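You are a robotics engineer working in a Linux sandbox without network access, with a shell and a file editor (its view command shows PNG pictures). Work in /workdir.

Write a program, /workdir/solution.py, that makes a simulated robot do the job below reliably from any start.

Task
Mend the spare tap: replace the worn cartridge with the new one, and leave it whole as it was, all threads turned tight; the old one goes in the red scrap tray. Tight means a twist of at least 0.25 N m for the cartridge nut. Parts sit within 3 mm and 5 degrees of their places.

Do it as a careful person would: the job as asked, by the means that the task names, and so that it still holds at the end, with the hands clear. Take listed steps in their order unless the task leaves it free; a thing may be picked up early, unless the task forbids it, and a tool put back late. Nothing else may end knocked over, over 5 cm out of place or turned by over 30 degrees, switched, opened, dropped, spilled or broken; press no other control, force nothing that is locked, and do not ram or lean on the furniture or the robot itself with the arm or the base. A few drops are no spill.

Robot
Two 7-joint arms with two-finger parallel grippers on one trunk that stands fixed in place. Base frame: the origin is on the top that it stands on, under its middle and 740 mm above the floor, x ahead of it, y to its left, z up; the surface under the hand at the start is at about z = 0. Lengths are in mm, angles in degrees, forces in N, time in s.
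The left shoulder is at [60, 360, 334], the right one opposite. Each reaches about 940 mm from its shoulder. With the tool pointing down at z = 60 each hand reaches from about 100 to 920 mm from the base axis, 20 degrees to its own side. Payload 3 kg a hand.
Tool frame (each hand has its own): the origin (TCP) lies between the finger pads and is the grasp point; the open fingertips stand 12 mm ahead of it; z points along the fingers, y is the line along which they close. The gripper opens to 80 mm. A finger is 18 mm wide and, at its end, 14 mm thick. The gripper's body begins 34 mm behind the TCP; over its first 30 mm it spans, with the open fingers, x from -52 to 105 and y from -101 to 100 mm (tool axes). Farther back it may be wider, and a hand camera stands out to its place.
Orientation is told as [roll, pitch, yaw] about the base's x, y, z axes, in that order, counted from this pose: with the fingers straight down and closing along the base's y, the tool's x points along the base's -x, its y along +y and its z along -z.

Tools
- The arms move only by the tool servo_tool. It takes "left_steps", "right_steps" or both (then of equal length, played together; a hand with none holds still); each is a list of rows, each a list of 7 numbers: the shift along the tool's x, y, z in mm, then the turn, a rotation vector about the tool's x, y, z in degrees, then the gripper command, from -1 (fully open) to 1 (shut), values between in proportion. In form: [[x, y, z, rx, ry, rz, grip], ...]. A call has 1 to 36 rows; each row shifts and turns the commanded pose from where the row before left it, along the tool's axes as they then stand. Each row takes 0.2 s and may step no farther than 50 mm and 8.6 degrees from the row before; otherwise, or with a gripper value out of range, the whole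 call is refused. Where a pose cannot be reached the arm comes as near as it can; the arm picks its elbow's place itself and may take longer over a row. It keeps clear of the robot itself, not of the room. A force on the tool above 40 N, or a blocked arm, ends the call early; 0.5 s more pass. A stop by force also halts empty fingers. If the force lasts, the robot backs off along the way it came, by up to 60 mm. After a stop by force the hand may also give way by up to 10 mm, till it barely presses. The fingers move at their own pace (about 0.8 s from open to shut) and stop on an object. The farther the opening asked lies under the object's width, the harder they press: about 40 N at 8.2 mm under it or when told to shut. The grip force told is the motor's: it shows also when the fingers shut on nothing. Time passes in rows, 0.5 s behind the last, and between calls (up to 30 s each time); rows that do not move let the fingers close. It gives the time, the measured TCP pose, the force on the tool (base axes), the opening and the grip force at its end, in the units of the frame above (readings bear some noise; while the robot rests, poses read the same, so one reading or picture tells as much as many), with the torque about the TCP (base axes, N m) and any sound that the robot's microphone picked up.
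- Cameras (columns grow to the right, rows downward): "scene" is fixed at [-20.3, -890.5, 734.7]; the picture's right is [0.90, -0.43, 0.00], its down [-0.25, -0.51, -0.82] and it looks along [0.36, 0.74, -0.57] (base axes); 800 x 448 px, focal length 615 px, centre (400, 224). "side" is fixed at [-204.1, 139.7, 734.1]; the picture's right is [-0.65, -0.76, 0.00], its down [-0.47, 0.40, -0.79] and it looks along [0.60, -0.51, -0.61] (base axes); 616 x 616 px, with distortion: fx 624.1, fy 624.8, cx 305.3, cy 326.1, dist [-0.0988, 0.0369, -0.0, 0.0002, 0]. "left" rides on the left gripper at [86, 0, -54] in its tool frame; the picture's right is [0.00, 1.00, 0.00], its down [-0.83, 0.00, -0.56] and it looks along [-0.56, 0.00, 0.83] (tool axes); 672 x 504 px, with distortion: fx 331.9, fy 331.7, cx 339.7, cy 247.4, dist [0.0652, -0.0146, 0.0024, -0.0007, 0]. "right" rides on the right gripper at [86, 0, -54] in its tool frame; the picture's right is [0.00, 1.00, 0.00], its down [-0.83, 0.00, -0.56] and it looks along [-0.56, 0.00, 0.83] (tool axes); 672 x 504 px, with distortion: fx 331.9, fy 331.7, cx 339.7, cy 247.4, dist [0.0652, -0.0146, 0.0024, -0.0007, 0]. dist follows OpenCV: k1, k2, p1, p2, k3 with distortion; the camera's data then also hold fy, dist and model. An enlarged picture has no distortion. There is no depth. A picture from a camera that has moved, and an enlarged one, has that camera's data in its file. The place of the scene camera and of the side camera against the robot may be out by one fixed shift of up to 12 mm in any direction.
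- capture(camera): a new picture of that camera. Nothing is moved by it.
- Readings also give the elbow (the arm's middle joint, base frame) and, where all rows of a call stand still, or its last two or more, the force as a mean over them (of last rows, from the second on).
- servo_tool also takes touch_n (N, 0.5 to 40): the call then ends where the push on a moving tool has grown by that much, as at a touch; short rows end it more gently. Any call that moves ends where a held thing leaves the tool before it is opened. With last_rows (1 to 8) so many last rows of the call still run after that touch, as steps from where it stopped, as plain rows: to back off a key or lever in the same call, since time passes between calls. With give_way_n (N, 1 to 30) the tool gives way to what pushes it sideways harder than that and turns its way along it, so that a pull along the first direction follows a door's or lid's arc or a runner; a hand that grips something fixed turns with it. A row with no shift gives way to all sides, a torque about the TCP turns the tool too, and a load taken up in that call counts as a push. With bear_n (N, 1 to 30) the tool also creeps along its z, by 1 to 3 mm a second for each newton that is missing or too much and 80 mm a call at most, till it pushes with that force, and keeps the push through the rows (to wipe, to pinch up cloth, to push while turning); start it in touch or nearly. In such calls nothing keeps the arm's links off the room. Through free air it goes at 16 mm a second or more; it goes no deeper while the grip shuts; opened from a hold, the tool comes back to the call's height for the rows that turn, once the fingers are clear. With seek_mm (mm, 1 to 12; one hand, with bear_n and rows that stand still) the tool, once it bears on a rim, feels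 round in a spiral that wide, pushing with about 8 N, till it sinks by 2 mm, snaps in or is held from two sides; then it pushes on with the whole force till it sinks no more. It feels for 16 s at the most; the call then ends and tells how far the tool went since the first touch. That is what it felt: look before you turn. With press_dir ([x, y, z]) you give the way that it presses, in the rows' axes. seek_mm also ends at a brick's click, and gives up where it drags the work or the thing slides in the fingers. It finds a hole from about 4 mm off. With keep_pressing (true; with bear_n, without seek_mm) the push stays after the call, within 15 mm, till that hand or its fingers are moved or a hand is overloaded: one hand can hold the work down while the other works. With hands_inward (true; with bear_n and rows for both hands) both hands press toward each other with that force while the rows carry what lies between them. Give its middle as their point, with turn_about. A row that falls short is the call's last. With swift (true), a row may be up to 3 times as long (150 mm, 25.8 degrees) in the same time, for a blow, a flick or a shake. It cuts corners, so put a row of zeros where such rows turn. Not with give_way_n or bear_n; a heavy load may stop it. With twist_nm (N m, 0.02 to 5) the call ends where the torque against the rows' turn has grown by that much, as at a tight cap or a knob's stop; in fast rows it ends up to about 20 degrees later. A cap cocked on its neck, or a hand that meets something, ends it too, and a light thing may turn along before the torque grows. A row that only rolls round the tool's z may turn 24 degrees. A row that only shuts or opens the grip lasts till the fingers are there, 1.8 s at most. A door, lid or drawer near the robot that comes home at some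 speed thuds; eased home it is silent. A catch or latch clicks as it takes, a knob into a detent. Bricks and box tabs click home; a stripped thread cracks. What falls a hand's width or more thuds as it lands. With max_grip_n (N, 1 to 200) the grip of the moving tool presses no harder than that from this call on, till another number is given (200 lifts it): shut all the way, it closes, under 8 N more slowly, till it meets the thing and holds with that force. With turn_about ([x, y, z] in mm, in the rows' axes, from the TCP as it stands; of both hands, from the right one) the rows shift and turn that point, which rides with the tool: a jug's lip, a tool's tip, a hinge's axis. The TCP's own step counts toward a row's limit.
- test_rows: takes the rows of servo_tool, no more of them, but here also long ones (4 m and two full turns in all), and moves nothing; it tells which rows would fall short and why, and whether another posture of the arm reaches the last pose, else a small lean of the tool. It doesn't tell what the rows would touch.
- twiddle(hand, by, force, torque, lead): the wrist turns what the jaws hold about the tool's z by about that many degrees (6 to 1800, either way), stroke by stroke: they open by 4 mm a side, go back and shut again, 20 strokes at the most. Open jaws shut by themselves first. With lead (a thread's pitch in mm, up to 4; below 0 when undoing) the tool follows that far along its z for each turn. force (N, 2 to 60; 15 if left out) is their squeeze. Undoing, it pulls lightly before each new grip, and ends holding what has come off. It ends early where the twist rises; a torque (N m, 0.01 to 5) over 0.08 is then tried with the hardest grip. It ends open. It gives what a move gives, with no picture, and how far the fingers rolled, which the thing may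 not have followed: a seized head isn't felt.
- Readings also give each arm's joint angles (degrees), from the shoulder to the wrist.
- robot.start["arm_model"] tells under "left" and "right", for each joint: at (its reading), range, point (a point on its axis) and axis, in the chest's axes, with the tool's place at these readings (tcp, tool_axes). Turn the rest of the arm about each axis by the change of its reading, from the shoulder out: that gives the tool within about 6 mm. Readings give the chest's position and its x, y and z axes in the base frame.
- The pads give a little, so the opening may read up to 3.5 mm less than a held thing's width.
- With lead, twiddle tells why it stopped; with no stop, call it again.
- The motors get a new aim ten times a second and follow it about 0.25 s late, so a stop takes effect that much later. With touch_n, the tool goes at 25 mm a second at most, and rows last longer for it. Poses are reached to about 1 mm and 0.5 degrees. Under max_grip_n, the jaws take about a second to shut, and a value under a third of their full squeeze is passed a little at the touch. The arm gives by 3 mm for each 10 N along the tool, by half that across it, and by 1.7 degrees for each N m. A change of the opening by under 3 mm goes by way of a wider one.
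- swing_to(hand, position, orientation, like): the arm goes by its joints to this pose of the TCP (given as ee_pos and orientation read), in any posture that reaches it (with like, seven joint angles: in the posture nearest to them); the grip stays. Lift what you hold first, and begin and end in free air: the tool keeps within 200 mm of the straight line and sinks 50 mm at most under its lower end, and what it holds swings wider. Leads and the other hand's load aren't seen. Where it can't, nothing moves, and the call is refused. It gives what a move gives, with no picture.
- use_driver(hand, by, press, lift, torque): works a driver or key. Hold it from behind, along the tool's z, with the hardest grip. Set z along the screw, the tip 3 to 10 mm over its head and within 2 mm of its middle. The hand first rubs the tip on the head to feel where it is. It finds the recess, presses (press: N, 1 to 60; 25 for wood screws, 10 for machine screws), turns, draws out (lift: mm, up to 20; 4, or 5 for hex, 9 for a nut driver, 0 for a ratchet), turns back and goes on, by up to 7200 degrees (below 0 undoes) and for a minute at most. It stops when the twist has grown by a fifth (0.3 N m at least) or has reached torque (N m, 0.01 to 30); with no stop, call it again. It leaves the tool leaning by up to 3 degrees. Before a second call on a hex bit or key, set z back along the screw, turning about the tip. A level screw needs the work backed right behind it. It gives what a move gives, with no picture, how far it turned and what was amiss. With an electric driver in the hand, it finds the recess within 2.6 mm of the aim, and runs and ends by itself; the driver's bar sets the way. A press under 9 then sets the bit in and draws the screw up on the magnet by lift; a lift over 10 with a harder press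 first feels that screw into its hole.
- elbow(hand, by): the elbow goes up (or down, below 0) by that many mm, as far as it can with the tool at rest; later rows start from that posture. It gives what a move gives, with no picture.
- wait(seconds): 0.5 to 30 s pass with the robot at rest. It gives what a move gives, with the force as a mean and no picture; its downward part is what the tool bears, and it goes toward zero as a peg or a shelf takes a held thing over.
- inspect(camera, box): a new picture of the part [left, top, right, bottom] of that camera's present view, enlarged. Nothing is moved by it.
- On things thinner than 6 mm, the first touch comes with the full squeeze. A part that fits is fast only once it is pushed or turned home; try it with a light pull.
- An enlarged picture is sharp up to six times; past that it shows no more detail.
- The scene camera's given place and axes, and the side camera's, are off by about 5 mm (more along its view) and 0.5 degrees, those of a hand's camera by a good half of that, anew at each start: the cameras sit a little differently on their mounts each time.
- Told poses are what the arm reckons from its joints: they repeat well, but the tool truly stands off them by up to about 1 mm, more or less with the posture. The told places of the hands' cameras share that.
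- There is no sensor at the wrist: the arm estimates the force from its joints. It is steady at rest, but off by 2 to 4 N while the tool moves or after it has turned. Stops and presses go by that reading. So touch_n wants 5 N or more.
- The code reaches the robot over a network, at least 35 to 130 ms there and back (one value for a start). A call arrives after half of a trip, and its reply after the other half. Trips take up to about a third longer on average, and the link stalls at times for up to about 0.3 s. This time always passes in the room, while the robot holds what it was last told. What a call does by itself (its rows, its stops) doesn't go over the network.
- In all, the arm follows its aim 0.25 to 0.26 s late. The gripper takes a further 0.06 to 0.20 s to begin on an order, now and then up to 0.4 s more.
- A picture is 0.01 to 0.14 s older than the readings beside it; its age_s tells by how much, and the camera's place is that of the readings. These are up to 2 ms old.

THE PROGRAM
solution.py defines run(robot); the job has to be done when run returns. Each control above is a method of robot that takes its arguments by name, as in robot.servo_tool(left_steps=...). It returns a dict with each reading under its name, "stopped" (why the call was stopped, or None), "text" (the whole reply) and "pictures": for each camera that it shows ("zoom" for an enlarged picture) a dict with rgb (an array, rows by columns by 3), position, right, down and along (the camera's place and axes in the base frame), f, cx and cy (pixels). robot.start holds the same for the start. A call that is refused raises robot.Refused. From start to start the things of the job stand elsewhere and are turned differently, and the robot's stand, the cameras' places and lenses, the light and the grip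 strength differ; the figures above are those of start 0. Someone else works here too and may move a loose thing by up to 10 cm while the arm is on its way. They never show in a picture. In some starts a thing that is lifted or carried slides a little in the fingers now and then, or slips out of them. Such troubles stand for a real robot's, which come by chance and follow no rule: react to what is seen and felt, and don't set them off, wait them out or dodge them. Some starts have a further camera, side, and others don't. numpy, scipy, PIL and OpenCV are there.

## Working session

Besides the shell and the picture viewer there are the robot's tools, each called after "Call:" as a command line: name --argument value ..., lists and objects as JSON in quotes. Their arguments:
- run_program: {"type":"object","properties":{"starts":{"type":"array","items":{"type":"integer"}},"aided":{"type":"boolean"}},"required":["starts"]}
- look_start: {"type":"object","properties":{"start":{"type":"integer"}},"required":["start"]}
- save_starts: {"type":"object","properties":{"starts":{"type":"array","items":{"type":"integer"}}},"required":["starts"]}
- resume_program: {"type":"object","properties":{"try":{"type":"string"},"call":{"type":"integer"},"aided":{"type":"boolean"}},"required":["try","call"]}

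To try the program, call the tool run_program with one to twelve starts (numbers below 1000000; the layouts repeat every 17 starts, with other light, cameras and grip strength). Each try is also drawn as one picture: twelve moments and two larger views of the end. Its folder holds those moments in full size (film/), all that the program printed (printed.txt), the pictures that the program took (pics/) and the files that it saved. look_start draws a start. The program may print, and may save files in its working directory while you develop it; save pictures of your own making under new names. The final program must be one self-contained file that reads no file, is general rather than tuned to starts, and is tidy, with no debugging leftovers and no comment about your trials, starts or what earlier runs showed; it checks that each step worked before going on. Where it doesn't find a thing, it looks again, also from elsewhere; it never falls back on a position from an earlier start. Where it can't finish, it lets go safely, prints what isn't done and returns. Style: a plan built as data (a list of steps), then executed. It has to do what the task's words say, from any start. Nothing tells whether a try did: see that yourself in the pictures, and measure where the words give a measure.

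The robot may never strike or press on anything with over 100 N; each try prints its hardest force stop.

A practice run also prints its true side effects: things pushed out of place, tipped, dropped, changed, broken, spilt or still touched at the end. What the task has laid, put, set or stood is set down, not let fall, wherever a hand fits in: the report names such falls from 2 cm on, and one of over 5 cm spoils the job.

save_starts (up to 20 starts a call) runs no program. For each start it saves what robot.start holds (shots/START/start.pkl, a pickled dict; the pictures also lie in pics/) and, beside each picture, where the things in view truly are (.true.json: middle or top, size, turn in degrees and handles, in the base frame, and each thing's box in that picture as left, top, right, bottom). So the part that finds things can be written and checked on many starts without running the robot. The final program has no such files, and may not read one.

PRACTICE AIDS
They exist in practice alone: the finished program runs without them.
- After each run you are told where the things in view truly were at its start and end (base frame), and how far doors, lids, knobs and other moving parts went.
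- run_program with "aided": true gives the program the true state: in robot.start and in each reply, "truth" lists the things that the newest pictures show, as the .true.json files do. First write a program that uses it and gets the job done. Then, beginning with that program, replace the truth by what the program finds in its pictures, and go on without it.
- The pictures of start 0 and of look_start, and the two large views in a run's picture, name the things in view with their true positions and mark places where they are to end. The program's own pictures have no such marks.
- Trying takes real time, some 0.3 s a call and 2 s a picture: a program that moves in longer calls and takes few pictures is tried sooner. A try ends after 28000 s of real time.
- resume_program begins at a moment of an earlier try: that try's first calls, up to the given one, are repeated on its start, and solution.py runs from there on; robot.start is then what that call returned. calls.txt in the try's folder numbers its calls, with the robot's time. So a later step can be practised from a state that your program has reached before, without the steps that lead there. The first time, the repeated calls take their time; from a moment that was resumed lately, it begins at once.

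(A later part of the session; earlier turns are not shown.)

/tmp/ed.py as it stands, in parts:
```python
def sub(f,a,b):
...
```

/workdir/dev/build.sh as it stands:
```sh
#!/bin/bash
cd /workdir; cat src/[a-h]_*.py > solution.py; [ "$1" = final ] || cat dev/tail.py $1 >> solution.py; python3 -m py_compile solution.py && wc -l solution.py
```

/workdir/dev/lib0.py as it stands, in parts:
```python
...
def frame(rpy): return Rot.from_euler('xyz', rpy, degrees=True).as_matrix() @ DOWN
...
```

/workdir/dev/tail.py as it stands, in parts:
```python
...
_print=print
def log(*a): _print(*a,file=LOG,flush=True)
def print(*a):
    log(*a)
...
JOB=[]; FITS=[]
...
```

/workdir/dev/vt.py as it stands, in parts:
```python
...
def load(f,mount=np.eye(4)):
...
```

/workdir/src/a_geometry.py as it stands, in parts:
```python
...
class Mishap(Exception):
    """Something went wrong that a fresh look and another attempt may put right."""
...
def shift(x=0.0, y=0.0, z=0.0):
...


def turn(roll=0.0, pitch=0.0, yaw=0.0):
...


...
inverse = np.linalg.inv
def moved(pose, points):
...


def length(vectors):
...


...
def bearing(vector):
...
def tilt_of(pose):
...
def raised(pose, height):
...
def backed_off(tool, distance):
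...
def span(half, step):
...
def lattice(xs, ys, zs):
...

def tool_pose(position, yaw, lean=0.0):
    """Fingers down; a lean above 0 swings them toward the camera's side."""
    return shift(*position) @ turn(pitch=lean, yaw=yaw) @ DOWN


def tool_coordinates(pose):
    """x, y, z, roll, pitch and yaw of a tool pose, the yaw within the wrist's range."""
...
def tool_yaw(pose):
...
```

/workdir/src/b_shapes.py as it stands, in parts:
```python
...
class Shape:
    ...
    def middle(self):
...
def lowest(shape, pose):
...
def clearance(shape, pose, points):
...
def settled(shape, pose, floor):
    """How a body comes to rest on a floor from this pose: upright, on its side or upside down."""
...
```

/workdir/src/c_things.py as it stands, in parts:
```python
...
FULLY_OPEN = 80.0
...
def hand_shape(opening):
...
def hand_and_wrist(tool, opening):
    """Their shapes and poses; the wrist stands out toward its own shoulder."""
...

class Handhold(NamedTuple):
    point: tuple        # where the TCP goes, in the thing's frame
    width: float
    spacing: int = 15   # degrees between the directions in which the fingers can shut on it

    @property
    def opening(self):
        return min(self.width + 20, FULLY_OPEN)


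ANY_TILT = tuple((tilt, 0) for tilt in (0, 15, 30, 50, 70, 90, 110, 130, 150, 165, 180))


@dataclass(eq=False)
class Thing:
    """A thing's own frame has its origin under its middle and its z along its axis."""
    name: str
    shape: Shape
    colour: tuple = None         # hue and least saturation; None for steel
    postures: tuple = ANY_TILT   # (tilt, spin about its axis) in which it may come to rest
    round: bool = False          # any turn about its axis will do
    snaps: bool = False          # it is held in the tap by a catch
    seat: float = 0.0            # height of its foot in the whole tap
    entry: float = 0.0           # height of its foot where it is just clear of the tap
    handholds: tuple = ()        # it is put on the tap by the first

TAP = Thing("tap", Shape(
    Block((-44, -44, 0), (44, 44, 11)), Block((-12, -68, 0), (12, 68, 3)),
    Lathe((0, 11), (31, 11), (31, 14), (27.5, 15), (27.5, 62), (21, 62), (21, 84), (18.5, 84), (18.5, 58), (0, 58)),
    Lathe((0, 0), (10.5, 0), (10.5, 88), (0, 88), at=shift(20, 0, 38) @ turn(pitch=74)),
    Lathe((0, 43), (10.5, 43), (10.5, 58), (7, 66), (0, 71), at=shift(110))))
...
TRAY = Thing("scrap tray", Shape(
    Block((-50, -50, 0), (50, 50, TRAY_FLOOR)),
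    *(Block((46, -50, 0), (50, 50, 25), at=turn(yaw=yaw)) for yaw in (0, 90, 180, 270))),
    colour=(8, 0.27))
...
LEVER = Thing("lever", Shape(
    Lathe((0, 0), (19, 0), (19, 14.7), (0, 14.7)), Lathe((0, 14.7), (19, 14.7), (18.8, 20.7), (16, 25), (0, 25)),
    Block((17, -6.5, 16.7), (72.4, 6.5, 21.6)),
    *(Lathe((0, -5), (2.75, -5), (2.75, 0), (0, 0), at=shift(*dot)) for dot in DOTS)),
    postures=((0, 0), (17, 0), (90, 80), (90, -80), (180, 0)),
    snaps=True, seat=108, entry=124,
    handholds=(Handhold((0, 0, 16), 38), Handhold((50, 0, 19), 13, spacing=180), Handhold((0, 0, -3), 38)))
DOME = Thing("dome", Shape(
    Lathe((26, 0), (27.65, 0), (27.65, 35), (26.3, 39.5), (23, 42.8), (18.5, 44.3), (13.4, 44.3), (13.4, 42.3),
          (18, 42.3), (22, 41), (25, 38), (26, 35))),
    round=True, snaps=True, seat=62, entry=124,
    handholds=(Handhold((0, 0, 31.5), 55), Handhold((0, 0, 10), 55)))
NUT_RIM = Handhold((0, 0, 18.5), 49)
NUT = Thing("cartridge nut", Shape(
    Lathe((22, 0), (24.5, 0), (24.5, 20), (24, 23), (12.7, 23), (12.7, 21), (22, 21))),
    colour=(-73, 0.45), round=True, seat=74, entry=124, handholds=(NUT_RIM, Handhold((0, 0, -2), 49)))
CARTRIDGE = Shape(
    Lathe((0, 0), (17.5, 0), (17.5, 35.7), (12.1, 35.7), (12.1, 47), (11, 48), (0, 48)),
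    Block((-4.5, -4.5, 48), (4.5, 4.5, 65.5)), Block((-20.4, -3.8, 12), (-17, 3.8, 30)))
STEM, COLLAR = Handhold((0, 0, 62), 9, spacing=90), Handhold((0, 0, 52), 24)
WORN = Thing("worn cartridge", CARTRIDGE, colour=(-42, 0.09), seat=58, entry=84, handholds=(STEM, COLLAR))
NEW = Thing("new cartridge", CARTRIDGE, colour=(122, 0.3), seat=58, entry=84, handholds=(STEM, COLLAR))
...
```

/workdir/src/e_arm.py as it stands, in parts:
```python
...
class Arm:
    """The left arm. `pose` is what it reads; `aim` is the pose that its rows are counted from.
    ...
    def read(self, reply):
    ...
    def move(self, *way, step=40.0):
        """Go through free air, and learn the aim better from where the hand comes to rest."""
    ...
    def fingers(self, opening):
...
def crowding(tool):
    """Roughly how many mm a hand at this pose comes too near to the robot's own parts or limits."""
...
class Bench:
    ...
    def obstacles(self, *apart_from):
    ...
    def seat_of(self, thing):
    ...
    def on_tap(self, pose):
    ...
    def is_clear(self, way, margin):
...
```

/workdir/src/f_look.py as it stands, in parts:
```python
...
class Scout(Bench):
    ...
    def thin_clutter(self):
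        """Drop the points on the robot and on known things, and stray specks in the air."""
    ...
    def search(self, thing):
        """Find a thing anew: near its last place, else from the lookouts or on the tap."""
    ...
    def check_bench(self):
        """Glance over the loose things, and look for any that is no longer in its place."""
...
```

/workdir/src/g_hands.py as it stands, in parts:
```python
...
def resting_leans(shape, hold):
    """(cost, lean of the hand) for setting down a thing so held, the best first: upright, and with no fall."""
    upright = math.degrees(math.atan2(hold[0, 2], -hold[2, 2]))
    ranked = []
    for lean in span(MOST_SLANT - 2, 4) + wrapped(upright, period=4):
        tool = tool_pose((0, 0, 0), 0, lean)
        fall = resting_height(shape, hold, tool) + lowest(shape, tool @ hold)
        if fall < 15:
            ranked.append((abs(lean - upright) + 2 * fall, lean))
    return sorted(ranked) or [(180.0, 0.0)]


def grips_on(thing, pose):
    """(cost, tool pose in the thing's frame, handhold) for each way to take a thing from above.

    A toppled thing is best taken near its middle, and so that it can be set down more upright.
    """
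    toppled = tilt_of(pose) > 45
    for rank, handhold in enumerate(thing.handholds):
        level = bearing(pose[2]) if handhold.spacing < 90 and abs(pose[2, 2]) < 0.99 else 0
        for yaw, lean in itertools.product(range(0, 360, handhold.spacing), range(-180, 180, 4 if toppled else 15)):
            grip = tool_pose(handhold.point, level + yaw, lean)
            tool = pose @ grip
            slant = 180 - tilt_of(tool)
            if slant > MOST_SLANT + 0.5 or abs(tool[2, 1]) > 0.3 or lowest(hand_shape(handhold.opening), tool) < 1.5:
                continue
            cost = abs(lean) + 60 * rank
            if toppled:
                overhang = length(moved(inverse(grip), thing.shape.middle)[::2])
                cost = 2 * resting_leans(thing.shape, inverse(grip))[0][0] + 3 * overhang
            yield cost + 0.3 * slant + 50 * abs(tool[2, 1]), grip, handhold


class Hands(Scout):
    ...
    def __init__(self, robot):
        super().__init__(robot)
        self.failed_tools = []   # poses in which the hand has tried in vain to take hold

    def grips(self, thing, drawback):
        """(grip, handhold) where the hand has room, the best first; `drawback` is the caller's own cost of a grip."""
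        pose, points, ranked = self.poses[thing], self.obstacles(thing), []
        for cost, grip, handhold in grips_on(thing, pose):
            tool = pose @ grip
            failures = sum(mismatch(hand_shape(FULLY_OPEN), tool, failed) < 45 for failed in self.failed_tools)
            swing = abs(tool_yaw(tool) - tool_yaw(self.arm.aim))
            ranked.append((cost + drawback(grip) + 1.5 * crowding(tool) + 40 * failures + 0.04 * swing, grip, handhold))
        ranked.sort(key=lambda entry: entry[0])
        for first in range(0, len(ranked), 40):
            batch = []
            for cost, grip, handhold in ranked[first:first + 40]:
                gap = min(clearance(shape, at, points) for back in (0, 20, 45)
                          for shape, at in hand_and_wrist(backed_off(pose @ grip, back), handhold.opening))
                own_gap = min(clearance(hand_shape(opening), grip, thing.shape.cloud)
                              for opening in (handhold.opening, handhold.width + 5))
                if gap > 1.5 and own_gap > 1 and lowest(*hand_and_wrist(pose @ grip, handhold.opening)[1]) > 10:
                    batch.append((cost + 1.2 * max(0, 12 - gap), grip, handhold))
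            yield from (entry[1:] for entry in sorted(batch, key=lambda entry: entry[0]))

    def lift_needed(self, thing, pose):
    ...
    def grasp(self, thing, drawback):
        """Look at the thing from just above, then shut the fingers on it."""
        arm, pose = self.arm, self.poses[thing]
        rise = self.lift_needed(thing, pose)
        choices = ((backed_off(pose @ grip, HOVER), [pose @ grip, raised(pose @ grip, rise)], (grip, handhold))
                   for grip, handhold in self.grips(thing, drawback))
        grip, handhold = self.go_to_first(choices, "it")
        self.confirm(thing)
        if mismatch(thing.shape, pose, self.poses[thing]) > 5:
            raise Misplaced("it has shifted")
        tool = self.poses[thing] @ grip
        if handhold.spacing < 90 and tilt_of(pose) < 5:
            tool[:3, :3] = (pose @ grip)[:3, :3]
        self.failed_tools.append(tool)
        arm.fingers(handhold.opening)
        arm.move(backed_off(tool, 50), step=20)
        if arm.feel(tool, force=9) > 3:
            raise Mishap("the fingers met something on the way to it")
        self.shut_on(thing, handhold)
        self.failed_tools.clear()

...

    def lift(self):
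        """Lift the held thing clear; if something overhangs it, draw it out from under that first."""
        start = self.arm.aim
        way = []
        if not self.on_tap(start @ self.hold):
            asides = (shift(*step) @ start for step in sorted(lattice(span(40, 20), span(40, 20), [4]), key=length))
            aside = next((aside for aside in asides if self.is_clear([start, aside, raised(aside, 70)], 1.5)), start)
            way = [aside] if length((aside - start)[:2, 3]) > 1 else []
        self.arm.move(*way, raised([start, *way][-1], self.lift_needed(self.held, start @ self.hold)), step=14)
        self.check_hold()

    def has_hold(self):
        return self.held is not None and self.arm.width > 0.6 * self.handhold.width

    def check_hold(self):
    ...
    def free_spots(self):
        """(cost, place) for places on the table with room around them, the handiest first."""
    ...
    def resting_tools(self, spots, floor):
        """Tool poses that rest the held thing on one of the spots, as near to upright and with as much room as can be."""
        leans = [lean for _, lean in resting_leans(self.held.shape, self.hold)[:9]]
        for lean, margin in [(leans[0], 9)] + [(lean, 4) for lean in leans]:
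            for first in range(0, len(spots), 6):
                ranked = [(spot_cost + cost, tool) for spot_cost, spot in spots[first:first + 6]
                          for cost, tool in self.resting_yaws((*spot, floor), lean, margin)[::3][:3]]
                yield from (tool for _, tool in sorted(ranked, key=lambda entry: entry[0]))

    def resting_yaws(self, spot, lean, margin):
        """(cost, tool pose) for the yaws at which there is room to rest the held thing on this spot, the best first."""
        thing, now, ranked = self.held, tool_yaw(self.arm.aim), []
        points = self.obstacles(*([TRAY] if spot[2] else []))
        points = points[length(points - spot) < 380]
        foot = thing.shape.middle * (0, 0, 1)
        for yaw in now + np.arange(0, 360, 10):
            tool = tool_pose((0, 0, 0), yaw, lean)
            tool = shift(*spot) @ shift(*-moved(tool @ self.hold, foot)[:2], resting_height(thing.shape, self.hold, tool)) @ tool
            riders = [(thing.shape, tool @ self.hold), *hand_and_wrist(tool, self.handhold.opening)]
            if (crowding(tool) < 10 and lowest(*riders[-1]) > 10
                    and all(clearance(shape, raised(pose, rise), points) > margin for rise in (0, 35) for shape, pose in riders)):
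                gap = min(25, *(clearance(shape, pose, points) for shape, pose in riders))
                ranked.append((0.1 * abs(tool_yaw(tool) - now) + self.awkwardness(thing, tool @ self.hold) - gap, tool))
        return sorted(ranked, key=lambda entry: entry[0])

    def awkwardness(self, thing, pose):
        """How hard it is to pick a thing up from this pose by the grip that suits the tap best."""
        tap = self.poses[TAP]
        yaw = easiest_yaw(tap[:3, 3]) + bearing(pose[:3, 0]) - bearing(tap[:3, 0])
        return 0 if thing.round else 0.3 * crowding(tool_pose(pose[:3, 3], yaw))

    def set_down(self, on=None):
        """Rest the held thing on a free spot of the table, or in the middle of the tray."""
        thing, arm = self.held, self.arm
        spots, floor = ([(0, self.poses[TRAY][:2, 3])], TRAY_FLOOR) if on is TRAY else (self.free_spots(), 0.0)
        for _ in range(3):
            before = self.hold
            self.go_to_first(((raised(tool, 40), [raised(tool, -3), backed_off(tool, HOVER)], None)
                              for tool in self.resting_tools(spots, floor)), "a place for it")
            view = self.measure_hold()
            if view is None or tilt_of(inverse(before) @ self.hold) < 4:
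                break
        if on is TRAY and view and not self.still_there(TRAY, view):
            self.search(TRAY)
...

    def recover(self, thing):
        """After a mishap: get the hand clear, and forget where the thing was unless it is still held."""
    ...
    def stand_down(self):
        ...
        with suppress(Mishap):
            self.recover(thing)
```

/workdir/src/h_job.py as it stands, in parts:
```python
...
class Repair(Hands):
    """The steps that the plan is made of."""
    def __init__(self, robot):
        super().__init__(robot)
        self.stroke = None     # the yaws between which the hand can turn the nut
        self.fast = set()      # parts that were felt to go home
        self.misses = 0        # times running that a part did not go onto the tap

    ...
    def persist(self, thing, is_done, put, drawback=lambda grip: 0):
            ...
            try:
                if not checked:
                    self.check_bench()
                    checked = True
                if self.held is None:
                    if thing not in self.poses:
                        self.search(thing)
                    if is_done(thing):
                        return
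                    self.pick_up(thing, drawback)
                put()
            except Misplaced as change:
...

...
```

```bash
cd /workdir && python3 - <<'E'
exec(open('/workdir/dev/ed.py').read())
s=open('src/g_hands.py').read()
a=s.index('    def lift(self):'); b=s.index('    def has_hold')
s=s[:a]+'''    def lift(self):
        """Lift the held thing clear; if something overhangs it, draw it out from under that first."""
        start = self.arm.aim
        rise = self.lift_needed(self.held, start @ self.hold)
        way = [raised(start, rise)]
        if not self.on_tap(start @ self.hold) and not self.is_clear([start, raised(start, 70)], 1.5):
            asides = (shift(*step) @ start for step in sorted(lattice(span(40, 20), span(40, 20), [4]), key=length))
            ways = ([raised(start, 4), aside, raised(aside, rise)] for aside in asides)
            way = next((way for way in ways if self.is_clear([*way, raised(way[-1], 40)], 1.5)), way)
        self.arm.move(*way, step=14)
        self.check_hold()

'''+s[b:]
open('src/g_hands.py','w').write(s)
sub('g_hands.py','''        if handhold.spacing < 90 and tilt_of(pose) < 5:
            tool[:3, :3] = (pose @ grip)[:3, :3]
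''','''        if handhold.is_round and tilt_of(pose) < 5:
            tool[:3, :3] = (pose @ grip)[:3, :3]   # the hand need not follow its spin
''')
sub('g_hands.py','if handhold.spacing < 90 and abs','if handhold.is_round and abs')
sub('c_things.py','''    @property
    def opening(self):''','''    @property
    def is_round(self):
        return self.spacing < 90

    @property
    def opening(self):''')
sub('h_job.py','''                if not checked:
                    self.check_bench()
                    checked = True
                if self.held is None:
                    if thing not in self.poses:
                        self.search(thing)
''','''                if self.held is None:
                    if not checked:
                        self.check_bench()
                        checked = True
                    if thing not in self.poses:
                        self.search(thing)
''')
sub('h_job.py','''                self.recover(thing)
        raise''','''                self.recover(thing)
                checked = False
        raise''')
E
cat > dev/t16.py <<'E'
import glob,pickle,sys,types,time
src=''.join(open(f).read() for f in sorted(glob.glob('/workdir/src/[a-h]_*.py')))
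exec(compile(src,'src','exec'))
np.set_printoptions(precision=0,suppress=True,linewidth=180)
T={t.name:t for t in (TAP,TRAY,LEVER,DOME,NUT,WORN,NEW)}
def bench(r):
    p=pickle.load(open(sorted(glob.glob(r+'/v*confirm_lever*'))[0],'rb'))
    h=Repair.__new__(Repair); h.poses={T[k]:v for k,v in p['poses'].items()}; h.clutter=np.load(r+'/clutter.npy'); h.held=None; h.thin_clutter(); h.failed_tools=[]
    h.arm=types.SimpleNamespace(aim=p['tool'],reaches=lambda w:True); return h,p
if __name__=='__main__':
  for r in sorted(glob.glob('/workdir/runs/'+sys.argv[1])):
    h,p=bench(r); out=[]; t0=time.time()
    for t in (LEVER,DOME,NUT,WORN):
        P=h.poses.pop(t); h.held=t; h.handhold=t.handholds[0]; h.hold=inverse(tool_pose(moved(P,h.handhold.point),tool_yaw(p['tool'])))@P
        sp,fl=(h.free_spots(),0.) if t is not WORN else ([(0,h.poses[TRAY][:2,3])],4.)
        t1=time.time(); tool=next(h.resting_tools(sp,fl),None)
        if tool is None: out.append(t.name+' NONE'); break
        out.append('%s gap %d %.0fs'%(tool_coordinates(tool)[[0,1,4,5]]-(0,0,0,tool_yaw(p['tool'])),clearance(hand_shape(h.handhold.opening),tool,h.obstacles()),time.time()-t1)); h.poses[t]=tool@h.hold
    else:
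      h.held=None
      for t in (NEW,NUT,DOME,LEVER):
        g,h.handhold=next(h.grips(t,lambda g:0),None); out.append('l%d/%d'%(180-tilt_of(g)+.1,h.handhold.width))
        P=h.poses.pop(t); h.held,h.hold=t,inverse(g); out.append('' if next(h.resting_tools(h.free_spots(),0.),None) is not None else 'NOREST'); h.held=None; h.poses[t]=h.seat_of(t)
    print(r[-2:],*out,flush=True)
E
cat > dev/t22.py <<'E'
import sys; sys.path.insert(0,'/workdir/dev')
from t16 import *
for t,att in ((LEVER,(180,0)),(LEVER,(90,80)),(DOME,(180,0)),(DOME,(90,0)),(NUT,(180,0)),(NEW,(90,37))):
  for yaw in (0,100,200):
    h,p=bench('/workdir/runs/024_start18'); h.poses[t]=settled(t.shape,shift(330,-300)@turn(pitch=att[0],yaw=yaw)@turn(yaw=att[1]),0); out=[]
    for k in range(4):
        t0=time.time(); h.held=None; P=h.poses[t]
        r=next(h.grips(t,lambda g:0),None)
        if r is None: out.append('NOGRIP'); break
        g,h.handhold=r; h.poses.pop(t); h.held,h.hold=t,inverse(g); h.arm.aim=P@g; t1=time.time()
        tool=next(h.resting_tools(h.free_spots(),0.),None)
        if tool is None: out.append('NOREST'); break
        Q=tool@h.hold
        out.append('| z%d pick %s put %s tilt %d fall %d (%.0f+%.0fs)'%(h.handhold.point[2],tool_coordinates(P@g)[2:],tool_coordinates(tool)[[0,1,2,4,5]],tilt_of(Q),lowest(t.shape,Q),t1-t0,time.time()-t1))
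        Q=settled(t.shape,Q,0)
        if t is LEVER and abs(tilt_of(Q)-90)<1:
            out.append('handle %d'%np.degrees(np.arcsin(Q[2,0])))
            Q=min((settled(t.shape,Q@turn(yaw=s),0) for s in range(-60,60,2)),key=lambda R:moved(R,(9,0,15))[2])
        h.poses[t]=Q
        if tilt_of(Q)<1: break
    print(t.name[:9],att,yaw,*out,flush=True)
E
python3 dev/t16.py '024*' > /tmp/a.txt 2>&1 & python3 dev/t22.py; wait; cat /tmp/a.txt
```

```text
lever (180, 0) 0 | z-3 pick [  28.   -0.  -16. -255.] put [ 151.  -88.   31.   56. -185.] tilt 108 fall 0 (1+1s) handle -14 | z-3 pick [  19.    0.   -6. -185.] put [ 136.  -99.   17.   48. -185.] tilt 36 fall 9 (1+1s)
lever (180, 0) 100 | z-3 pick [ 28.   0. -28.  25.] put [ 150.  -93.   23.   56. -165.] tilt 96 fall 1 (1+1s) handle 15 | z-3 pick [  19.    0.   10. -165.] put [ 154.  -93.   17.   48. -165.] tilt 52 fall 4 (1+1s) handle -9 | z-3 pick [  19.    0.   10. -165.] put [ 154.  -93.   17.   48. -165.] tilt 52 fall 4 (1+1s) handle -8 | z-3 pick [  19.   -0.   10. -165.] put [ 154.  -93.   17.   48. -165.] tilt 52 fall 4 (1+1s) handle -8
lever (180, 0) 200 | z-3 pick [  28.   -0.  -16. -250.] put [ 151.  -89.   25.   56. -180.] tilt 108 fall 0 (1+1s) handle 0 | z-3 pick [  19.    0.   -6. -180.] put [ 338. -305.   17.   48. -140.] tilt 36 fall 9 (1+0s)
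lever (90, 80) 0 NOGRIP
lever (90, 80) 100 | z-3 pick [  19.   -0.   14. -260.] put [153. -89.  17. -24.   0.] tilt 52 fall 4 (1+2s) handle -9 | z-3 pick [  19.    0.   -6. -180.] put [ 338. -305.   17.   48. -140.] tilt 36 fall 9 (1+0s)
lever (90, 80) 200 NOGRIP
dome (180, 0) 0 | z10 pick [ 34.  -0. -32.  30.] put [ 356. -287.   28.   56. -140.] tilt 92 fall 0 (1+0s) | z31 pick [  28.  -15.   -6. -138.] put [ 170.  -89.   40.   56. -168.] tilt 27 fall 0 (1+1s)
dome (180, 0) 100 | z10 pick [ 34.   0. -32.  25.] put [ 153.  -90.   28.   56. -175.] tilt 92 fall 0 (1+1s) | z10 pick [  28.    0.   -2. -175.] put [ 159.  -90.   23.   56. -175.] tilt 32 fall 0 (1+1s)
dome (180, 0) 200 | z10 pick [  34.   -0.  -28. -190.] put [ 356. -287.   30.   56. -140.] tilt 96 fall 0 (1+0s) | z31 pick [  28.  -15.   -6. -138.] put [ 170.  -89.   40.   56. -168.] tilt 27 fall 0 (1+1s)
dome (90, 0) 0 | z31 pick [28. -0. 30.  0.] put [169. -89.  40. -36.   0.] tilt 24 fall 0 (1+2s)
dome (90, 0) 100 | z31 pick [  28.   -0.    2. -260.] put [ 150. -105.   40.  -36.  -50.] tilt 51 fall 0 (2+2s) | z10 pick [  28.   -0.   -2. -230.] put [ 159.  -89.   23.   56. -180.] tilt 32 fall 0 (1+1s)
dome (90, 0) 200 | z31 pick [28. 15. -6. 18.] put [ 349. -297.   40.   56. -142.] tilt 27 fall 0 (1+0s)
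cartridge (180, 0) 0 | z-2 pick [ 25.  -0. -28.  30.] put [ 153.  -94.   27.   56. -160.] tilt 96 fall 0 (1+1s) | z-2 pick [  24.    0.    6. -160.] put [ 155.  -89.   17.   48. -180.] tilt 48 fall 0 (1+1s) | z18 pick [  24.    0.   -2. -180.] put [ 169.  -89.   28.   56. -180.] tilt 32 fall 0 (1+1s)
cartridge (180, 0) 100 | z-2 pick [ 25.   0. -28.  25.] put [ 153.  -93.   27.   56. -165.] tilt 96 fall 0 (1+1s) | z-2 pick [  24.    0.    6. -165.] put [ 155.  -90.   17.   48. -175.] tilt 48 fall 0 (1+1s) | z18 pick [  24.    0.   10. -175.] put [ 369. -276.   29.   56. -135.] tilt 44 fall 0 (1+0s)
cartridge (180, 0) 200 | z-2 pick [  25.   -0.  -16. -220.] put [ 356. -288.   30.   56. -140.] tilt 108 fall 0 (2+0s) | z-2 pick [  24.   -0.   18. -140.] put [ 154.  -91.   18.   52. -170.] tilt 56 fall 0 (1+1s) | z18 pick [  24.    0.   18. -170.] put [ 171.  -89.   30.   56. -180.] tilt 52 fall 0 (1+1s) | z18 pick [  24.    0.   -2. -180.] put [ 169.  -89.   28.   56. -180.] tilt 32 fall 0 (1+1s)
new cartr (90, 37) 0 | z52 pick [17.  0. 22.  0.] put [203. -59.  54. -44.   0.] tilt 24 fall 0 (1+1s)
new cartr (90, 37) 100 | z52 pick [  17.   -0.  -18. -260.] put [ 329. -270.   30.  -32. -210.] tilt 75 fall 1 (1+1s) NOGRIP
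new cartr (90, 37) 200 NOGRIP
18 [ 345. -299.   -0. -200.] gap 24 1s [165. -89.  -0.  20.] gap 25 1s [ 405. -259.   -0.   40.] gap 15 1s [ 356. -110.   -0.    0.] gap 30 0s l0/9  l0/49  l0/55  l0/38 
23 [ 335. -319.   -0. -190.] gap 25 1s [ 165. -159.   -0.   10.] gap 25 1s [385. -49.  -0.  30.] gap 12 2s [284. -58.  -0.   0.] gap 30 0s l0/9  l0/49  l0/55  l0/38 
26 [ 136. -119.   -0.   50.] gap 26 1s [ 416. -279.   -0.   20.] gap 11 1s [ 306. -339.   -0.   20.] gap 20 1s [376. -58.  -0.   0.] gap 30 0s l0/9  l0/49  l0/55  l0/38 
27 [ 445. -240.   -0.   50.] gap 11 1s [125. -90.  -0. -10.] gap 16 1s [ 225. -210.   -0.   30.] gap 10 2s [ 352. -162.   -0.    0.] gap 30 0s l0/9  l0/49  l0/55  l0/38 
29 [ 335. -280.   -0.  -20.] gap 30 1s [ 165. -120.   -0.  -30.] gap 26 1s [195. -30.  -0. 120.] gap 16 1s [342.  -6.  -0.   0.] gap 30 0s l0/9  l0/49  l0/55  l0/38 
30 [ 276. -340.   -0.  -50.] gap 11 1s [146. -80.  -0. -50.] gap 9 1s [  46. -140.   -0.  170.] gap 26 2s [ 246. -106.   -0.    0.] gap 30 0s l0/9  l0/49  l0/55  l0/38 
33 [ 165. -110.   -0.  -40.] gap 18 1s [ 315. -330.   -0.  -60.] gap 20 1s [ 355. -210.   -0.  170.] gap 9 1s [ 286. -106.   -0.    0.] gap 30 0s l0/9  l0/49  l0/55  l0/38 
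34 [ 194. -150.   -0.    0.] gap 13 2s [ 104. -160.   -0.  -10.] gap 29 1s [ 194. -210.   -0.  -40.] gap 18 3s [ 340. -156.   -0.    0.] gap 30 0s l0/9  l0/49  l0/55  l0/38 
36 [214. -90.  -0.   0.] gap 29 2s [ 164. -170.   -0.  -10.] gap 25 1s [ 314. -330.   -0.   10.] gap 14 1s [418. -58.  -0.   0.] gap 30 0s l0/9  l0/49  l0/55  l0/38 
37 [ 195. -139.   -0.   10.] gap 22 1s [135. -79.  -0.   0.] gap 29 1s [395. -79.  -0. -60.] gap 11 1s [ 404. -178.   -0.  -10.] gap 24 0s l0/9  l0/49  l0/55  l0/38 
40 [ 167. -161.   -0. -200.] gap 24 1s [ 317. -331.   -0.   10.] gap 22 1s [387. -51.  -0.  30.] gap 9 2s [288. -62.  -0.   0.] gap 30 0s l0/9  l0/49  l0/55  l0/38 
47 [ 276. -340.   -0.  -50.] gap 10 1s [146. -80.  -0. -50.] gap 9 1s [  56. -120.   -0.  160.] gap 17 2s [ 244. -106.   -0.    0.] gap 30 0s l0/9  l0/49  l0/55  l0/38 
```

```bash
cd /workdir && python3 - <<'E'
exec(open('/workdir/dev/ed.py').read())
s=open('src/c_things.py').read()
a=s.index('class Handhold'); b=s.index('ANY_TILT = ')
s=s[:a]+'''class Handhold(NamedTuple):
    point: tuple              # between the fingers, in the thing's frame
    width: float
    spacing: int = 15         # degrees between the directions in which they can shut on it
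    endwise: bool = False     # they shut along the thing's axis, not across it
    short_by: float = 0.0     # how far the TCP stays behind the point

    @property
    def is_round(self):
        return self.spacing < 90

    @property
    def opening(self):
        return min(self.width + 20, FULLY_OPEN)

    def grip(self, yaw, lean):
        """The tool's pose in the thing's frame."""
        return backed_off(shift(*self.point) @ turn(roll=90 * self.endwise) @ tool_pose((0, 0, 0), yaw, lean), self.short_by)


def by_the_ends(height, short_by):
    return Handhold((0, 0, height / 2), height, spacing=180, endwise=True, short_by=short_by)


'''+s[b:]
open('src/c_things.py','w').write(s)
sub('c_things.py','''handholds=(Handhold((0, 0, 16), 38), Handhold((50, 0, 19), 13, spacing=180), Handhold((0, 0, -3), 38)))''',
'''handholds=(Handhold((0, 0, 16), 38), Handhold((50, 0, 19), 13, spacing=180), Handhold((0, 0, -3), 38),
               by_the_ends(25, 12)))''')
sub('c_things.py','Handhold((0, 0, 10), 55)))','Handhold((0, 0, 10), 55), by_the_ends(44, 24)))')
sub('c_things.py','seat=74, entry=124, handholds=(NUT_RIM, Handhold((0, 0, -2), 49)))','seat=74, entry=124,\n    handholds=(NUT_RIM, Handhold((0, 0, -2), 49), by_the_ends(23, 22)))')
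sub('c_things.py','''STEM, COLLAR = Handhold((0, 0, 62), 9, spacing=90), Handhold((0, 0, 52), 24)
''','''STEM = Handhold((0, 0, 62), 9, spacing=90)
CARTRIDGE_HOLDS = (STEM, Handhold((0, 0, 52), 24), by_the_ends(65.5, 3))
''')
s=open('src/c_things.py').read().replace('handholds=(STEM, COLLAR)','handholds=CARTRIDGE_HOLDS'); open('src/c_things.py','w').write(s)
sub('g_hands.py','grip = tool_pose(handhold.point, level + yaw, lean)','grip = handhold.grip(level + yaw, lean)')
sub('g_hands.py','ranked.append((abs(lean - upright) + 2 * fall, lean))','ranked.append((tilt_of(tool @ hold) + 2 * fall + 0.05 * abs(lean), lean))')
sub('g_hands.py','''            if toppled:
                overhang = length(moved(inverse(grip), thing.shape.middle)[::2])
                cost = 2 * resting_leans(thing.shape, inverse(grip))[0][0] + 3 * overhang
''','''            if toppled:
                overhang = abs(thing.shape.middle[0] * grip[1, 1])
                cost = 2 * resting_leans(thing.shape, inverse(grip))[0][0] + 2 * overhang + 3 * rank
''')
sub('g_hands.py','A toppled thing is best taken near its middle, and so that it can be set down more upright.','A toppled thing is best taken in balance, and so that it can be set down more upright.')
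sub('g_hands.py','''            for first in range(0, len(spots), 6):
                ranked = [(spot_cost + cost, tool) for spot_cost, spot in spots[first:first + 6]
                          for cost, tool in self.resting_yaws((*spot, floor), lean, margin)[::3][:3]]
                yield from (tool for _, tool in sorted(ranked, key=lambda entry: entry[0]))
''','''            waiting = []
            for spot_cost, spot in spots:
                while waiting and waiting[0][0] < spot_cost - 10:
                    yield waiting.pop(0)[1]
                waiting = cheapest_first(waiting + [(spot_cost + cost, tool) for cost, tool
                                                    in self.resting_yaws((*spot, floor), lean, margin)[::3][:3]])
            yield from (tool for _, tool in waiting)
''')
sub('g_hands.py','self.awkwardness(thing, tool @ self.hold) - gap, tool))\n        return sorted(ranked, key=lambda entry: entry[0])','self.awkwardness(tool @ self.hold, points) - gap, tool))\n        return cheapest_first(ranked)')
s=open('src/g_hands.py').read()
a=s.index('    def awkwardness'); b=s.index('    def set_down')
s=s[:a]+'''    def awkwardness(self, pose, points):
        """How hard the held thing would be to take from this pose: to stand it up, or by a grip that suits the tap."""
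        if tilt_of(pose) > 40:
            tool = tool_pose(moved(pose, self.held.handholds[0].point), bearing(-pose[:3, 2]), lean=-28)
            gap = min(clearance(shape, at, points) for shape, at in hand_and_wrist(tool, FULLY_OPEN))
            return 2 * crowding(tool) + 4 * max(0, 18 - gap)
        if self.held.round:
            return 0
        spin = bearing(pose[:3, 0]) - bearing(self.poses[TAP][:3, 0])
        return 0.3 * min(crowding(tool_pose(pose[:3, 3], yaw + spin)) for yaw in np.linspace(*self.stroke, 7)[1:-1])

'''+s[b:]
s=s.replace('''        ranked.sort(key=lambda entry: entry[0])
        for first''','''        ranked = cheapest_first(ranked)
        for first''').replace('sorted(batch, key=lambda entry: entry[0])','cheapest_first(batch)')
s=s.replace('''tried in vain to take hold
''','''tried in vain to take hold
        self.stroke = None       # the yaws between which the hand can turn on the tap
''')
open('src/g_hands.py','w').write(s)
sub('h_job.py','''        self.stroke = None     # the yaws between which the hand can turn the nut
''','')
sub('a_geometry.py','''def tool_pose(''','''def cheapest_first(entries):
    return sorted(entries, key=lambda entry: entry[0])


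def tool_pose(''')
E
sed -i 's/h.failed_tools=\[\]/h.failed_tools=[]; h.stroke=tuple(map(float,re.search(r"stroke \\[(.*)\\]",open(r+"\/log.txt").read()+"stroke [-250 -30]")[1].split()))/' dev/t16.py
python3 dev/t16.py '024*' > /tmp/a.txt 2>&1 & python3 dev/t22.py; wait; cat /tmp/a.txt
```

```text
lever (180, 0) 0 | z-3 pick [  28.   -0.  -16. -255.] put [ 131.  -76.   31.   56. -195.] tilt 108 fall 0 (2+5s) handle -14 | z-3 pick [  19.    0.  -18. -195.] put [ 159.  -89.   17.   48. -185.] tilt 24 fall 12 (1+1s)
lever (180, 0) 100 | z-3 pick [ 28.   0. -28.  25.] put [ 103. -128.   23.   56. -145.] tilt 96 fall 1 (1+5s) handle 15 | z-3 pick [  19.    0.  -26. -145.] put [ 161.  -91.   17.   48. -165.] tilt 15 fall 14 (1+1s)
lever (180, 0) 200 | z-3 pick [  28.   -0.  -16. -250.] put [ 111.  -77.   25.   56. -190.] tilt 108 fall 0 (2+5s) handle 0 | z-3 pick [  19.    0.  -26. -190.] put [ 161.  -89.   17.   48. -180.] tilt 15 fall 14 (1+1s)
lever (90, 80) 0 | z12 pick [ 31.   0.  10. -90.] put [ 326. -319.   43.   -0. -240.] tilt 90 fall 0 (1+3s) handle -20 | z-3 pick [ 19.  -0. -26.  30.] put [ 161.  -90.   17.   48. -170.] tilt 15 fall 14 (1+1s)
lever (90, 80) 100 | z-3 pick [  19.   -0.   14. -260.] put [ 108. -112.   17.  -24. -260.] tilt 52 fall 4 (2+8s) handle -9 | z-3 pick [ 19.   0. -26. -80.] put [ 161.  -90.   17.   48. -170.] tilt 15 fall 14 (1+1s)
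lever (90, 80) 200 | z12 pick [ 31.  -0.  14. -70.] put [ 166.  -89.   31.   -1. -100.] tilt 90 fall 0 (1+1s) handle 4 | z-3 pick [ 19.  -0. -26. -10.] put [ 161.  -90.   17.   48. -170.] tilt 16 fall 14 (1+1s)
dome (180, 0) 0 | z10 pick [ 34.  -0. -32.  30.] put [ 114.  -77.   28.   56. -190.] tilt 92 fall 0 (2+5s) | z31 pick [  28.    0.  -30. -190.] put [ 166.  -89.   33.   56. -180.] tilt 4 fall 0 (1+1s)
dome (180, 0) 100 | z10 pick [ 34.   0. -32.  25.] put [ 113.  -98.   28.   56. -185.] tilt 92 fall 0 (2+5s) | z31 pick [  28.    0.  -18. -185.] put [ 168.  -90.   38.   56. -185.] tilt 15 fall 0 (1+1s)
dome (180, 0) 200 | z10 pick [  34.   -0.  -28. -190.] put [ 114.  -77.   30.   56. -190.] tilt 96 fall 0 (1+6s) | z31 pick [  28.    0.  -30. -190.] put [ 166.  -89.   33.   56. -180.] tilt 3 fall 0 (1+1s)
dome (90, 0) 0 | z31 pick [28. -0. 30.  0.] put [169. -89.  40. -36.   0.] tilt 24 fall 0 (1+1s)
dome (90, 0) 100 | z10 pick [  28.   -0.   10. -260.] put [ 314. -345.   27.  -28. -150.] tilt 51 fall 0 (2+9s) | z31 pick [ 28.   0. -22.  30.] put [ 167.  -89.   36.   56. -180.] tilt 11 fall 0 (1+1s)
dome (90, 0) 200 | z31 pick [28. 15. -6. 18.] put [ 170.  -89.   40.   56. -172.] tilt 27 fall 0 (1+1s)
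cartridge (180, 0) 0 | z-2 pick [ 25.  -0. -28.  30.] put [ 112.  -77.   27.   56. -190.] tilt 96 fall 0 (2+5s) | z18 pick [  24.    0.  -26. -190.] put [ 166.  -89.   23.   56. -180.] tilt 7 fall 1 (1+0s)
cartridge (180, 0) 100 | z-2 pick [ 25.   0. -28.  25.] put [ 133.  -76.   27.   56. -195.] tilt 96 fall 0 (1+5s) | z18 pick [  24.    0.  -26. -195.] put [ 166.  -89.   23.   56. -175.] tilt 7 fall 1 (1+0s)
cartridge (180, 0) 200 | z-2 pick [  25.   -0.  -24. -205.] put [ 133.  -76.   28.   56. -195.] tilt 99 fall 0 (2+5s) | z18 pick [  24.    0.  -26. -195.] put [ 166.  -89.   23.   56. -175.] tilt 8 fall 1 (1+0s)
new cartr (90, 37) 0 | z52 pick [17.  0. 22.  0.] put [243. -62.  54. -44. -20.] tilt 24 fall 0 (1+0s)
new cartr (90, 37) 100 | z52 pick [  17.   -0.  -18. -260.] put [ 139.  -79.   30.  -32. -150.] tilt 75 fall 1 (1+11s) | z52 pick [  17.   -0.   46. -150.] put [175. -79.  53. -44. -50.] tilt 0 fall 0 (1+1s)
new cartr (90, 37) 200 | z32 pick [  20.    0.   -1. -250.] put [ 195.  -59.   20.   -0. -260.] tilt 90 fall 0 (1+4s) | z52 pick [  17.    0.   50. -170.] put [175. -79.  52. -40. -50.] tilt 0 fall 0 (1+1s)
18 [165. -89.  -0.  40.] gap 20 1s [ 345. -299.   -0.   10.] gap 13 1s [ 125. -169.   -0.  -10.] gap 17 0s [ 356. -110.   -0.    0.] gap 30 0s l0/9  l0/49  l0/55  l0/38 
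23 [ 315. -329.   -0.    0.] gap 18 2s [ 165. -159.   -0.   10.] gap 25 0s [385. -49.  -0.  30.] gap 12 2s [284. -58.  -0.   0.] gap 30 0s l0/9  l0/49  l0/55  l0/38 
26 [ 146. -139.   -0.   70.] gap 23 1s [ 416. -279.   -0.   20.] gap 11 1s [ 326. -329.   -0.   30.] gap 15 0s [376. -58.  -0.   0.] gap 30 0s l0/9  l0/49  l0/55  l0/38 
27 [ 445. -240.   -0.   50.] gap 11 0s [125. -90.  -0. -10.] gap 16 0s [ 225. -210.   -0.   30.] gap 10 1s [ 352. -162.   -0.    0.] gap 30 0s l0/9  l0/49  l0/55  l0/38 
29 [ 165. -120.   -0.   60.] gap 29 0s [ 355. -260.   -0.  -30.] gap 30 0s [ 275. -320.   -0.   20.] gap 16 0s [342.  -6.  -0.   0.] gap 30 0s l0/9  l0/49  l0/55  l0/38 
30 [ 276. -340.   -0.  -50.] gap 11 1s [146. -80.  -0. -50.] gap 9 1s [  46. -140.   -0.  170.] gap 26 2s [ 246. -106.   -0.    0.] gap 30 0s l0/9  l0/49  l0/55  l0/38 
33 [ 165. -110.   -0.  -40.] gap 18 0s [ 315. -330.   -0.  -60.] gap 20 0s [ 355. -210.   -0.  170.] gap 9 2s [ 286. -106.   -0.    0.] gap 30 0s l0/9  l0/49  l0/55  l0/38 
34 [ 214. -150.   -0.  -40.] gap 13 0s [ 124. -150.   -0.   30.] gap 26 0s [  84. -100.   -0.   10.] gap 9 4s [ 340. -156.   -0.    0.] gap 30 0s l0/9  l0/49  l0/55  l0/38 
36 [214. -90.  -0.   0.] gap 29 0s [ 144. -150.   -0.   20.] gap 24 0s [ 314. -330.   -0.   10.] gap 14 1s [418. -58.  -0.   0.] gap 30 0s l0/9  l0/49  l0/55  l0/38 
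37 [ 215. -139.   -0.   40.] gap 19 0s [135. -99.  -0.   0.] gap 29 0s [395. -79.  -0. -60.] gap 11 1s [ 404. -178.   -0.  -10.] gap 24 0s l0/9  l0/49  l0/55  l0/38 
40 [ 317. -331.   -0.    0.] gap 18 2s [ 167. -161.   -0.   10.] gap 25 0s [137.  19.  -0.  10.] gap 15 3s [288. -62.  -0.   0.] gap 30 0s l0/9  l0/49  l0/55  l0/38 
47 [ 276. -340.   -0.  -50.] gap 10 1s [146. -80.  -0. -50.] gap 9 1s [  46. -140.   -0.  170.] gap 26 2s [ 244. -106.   -0.    0.] gap 30 0s l0/9  l0/49  l0/55  l0/38 
```

```bash
cd /workdir && cat > dev/exp_drop.py <<'E'

# ======== dev only: let parts fall once each, to practise the recovery
_move=Arm.move; TODO=[]; RNG=[]
def move(s,*way,**k):
    j=JOB[0]
    if not RNG:
        RNG.append(np.random.default_rng(int(s.robot.start['pictures']['left']['rgb'].sum())))
        TODO.extend([[LEVER,DOME,NUT,WORN,NEW][i] for i in RNG[0].permutation(5)[:NDROP]])
    if j.held in TODO and sys._getframe(1).f_code.co_name=='go_to':
        t=j.held; TODO.remove(t)
        way=list(way[:-1]) if t is not NEW else [raised(s.aim,60)]
        _move(s,*way,**k)
        with suppress(Mishap): _move(s,raised(way[-1],10)@turn(pitch=RNG[0].choice([-1,1])*RNG[0].uniform(*TILT)))
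        s.fingers(80); s.fingers(0)
        raise Mishap('TEST DROP at %s'%s.pose[:3,3].round())
    return _move(s,*way,**k)
Arm.move=move
NDROP=3; TILT=(5,25)
def print(*a): log(*a); a[0].startswith(('Stopped','The tap')) and _print(a[0][:90])
E
dev/build.sh dev/exp_drop.py
```

```text
1683 solution.py
```

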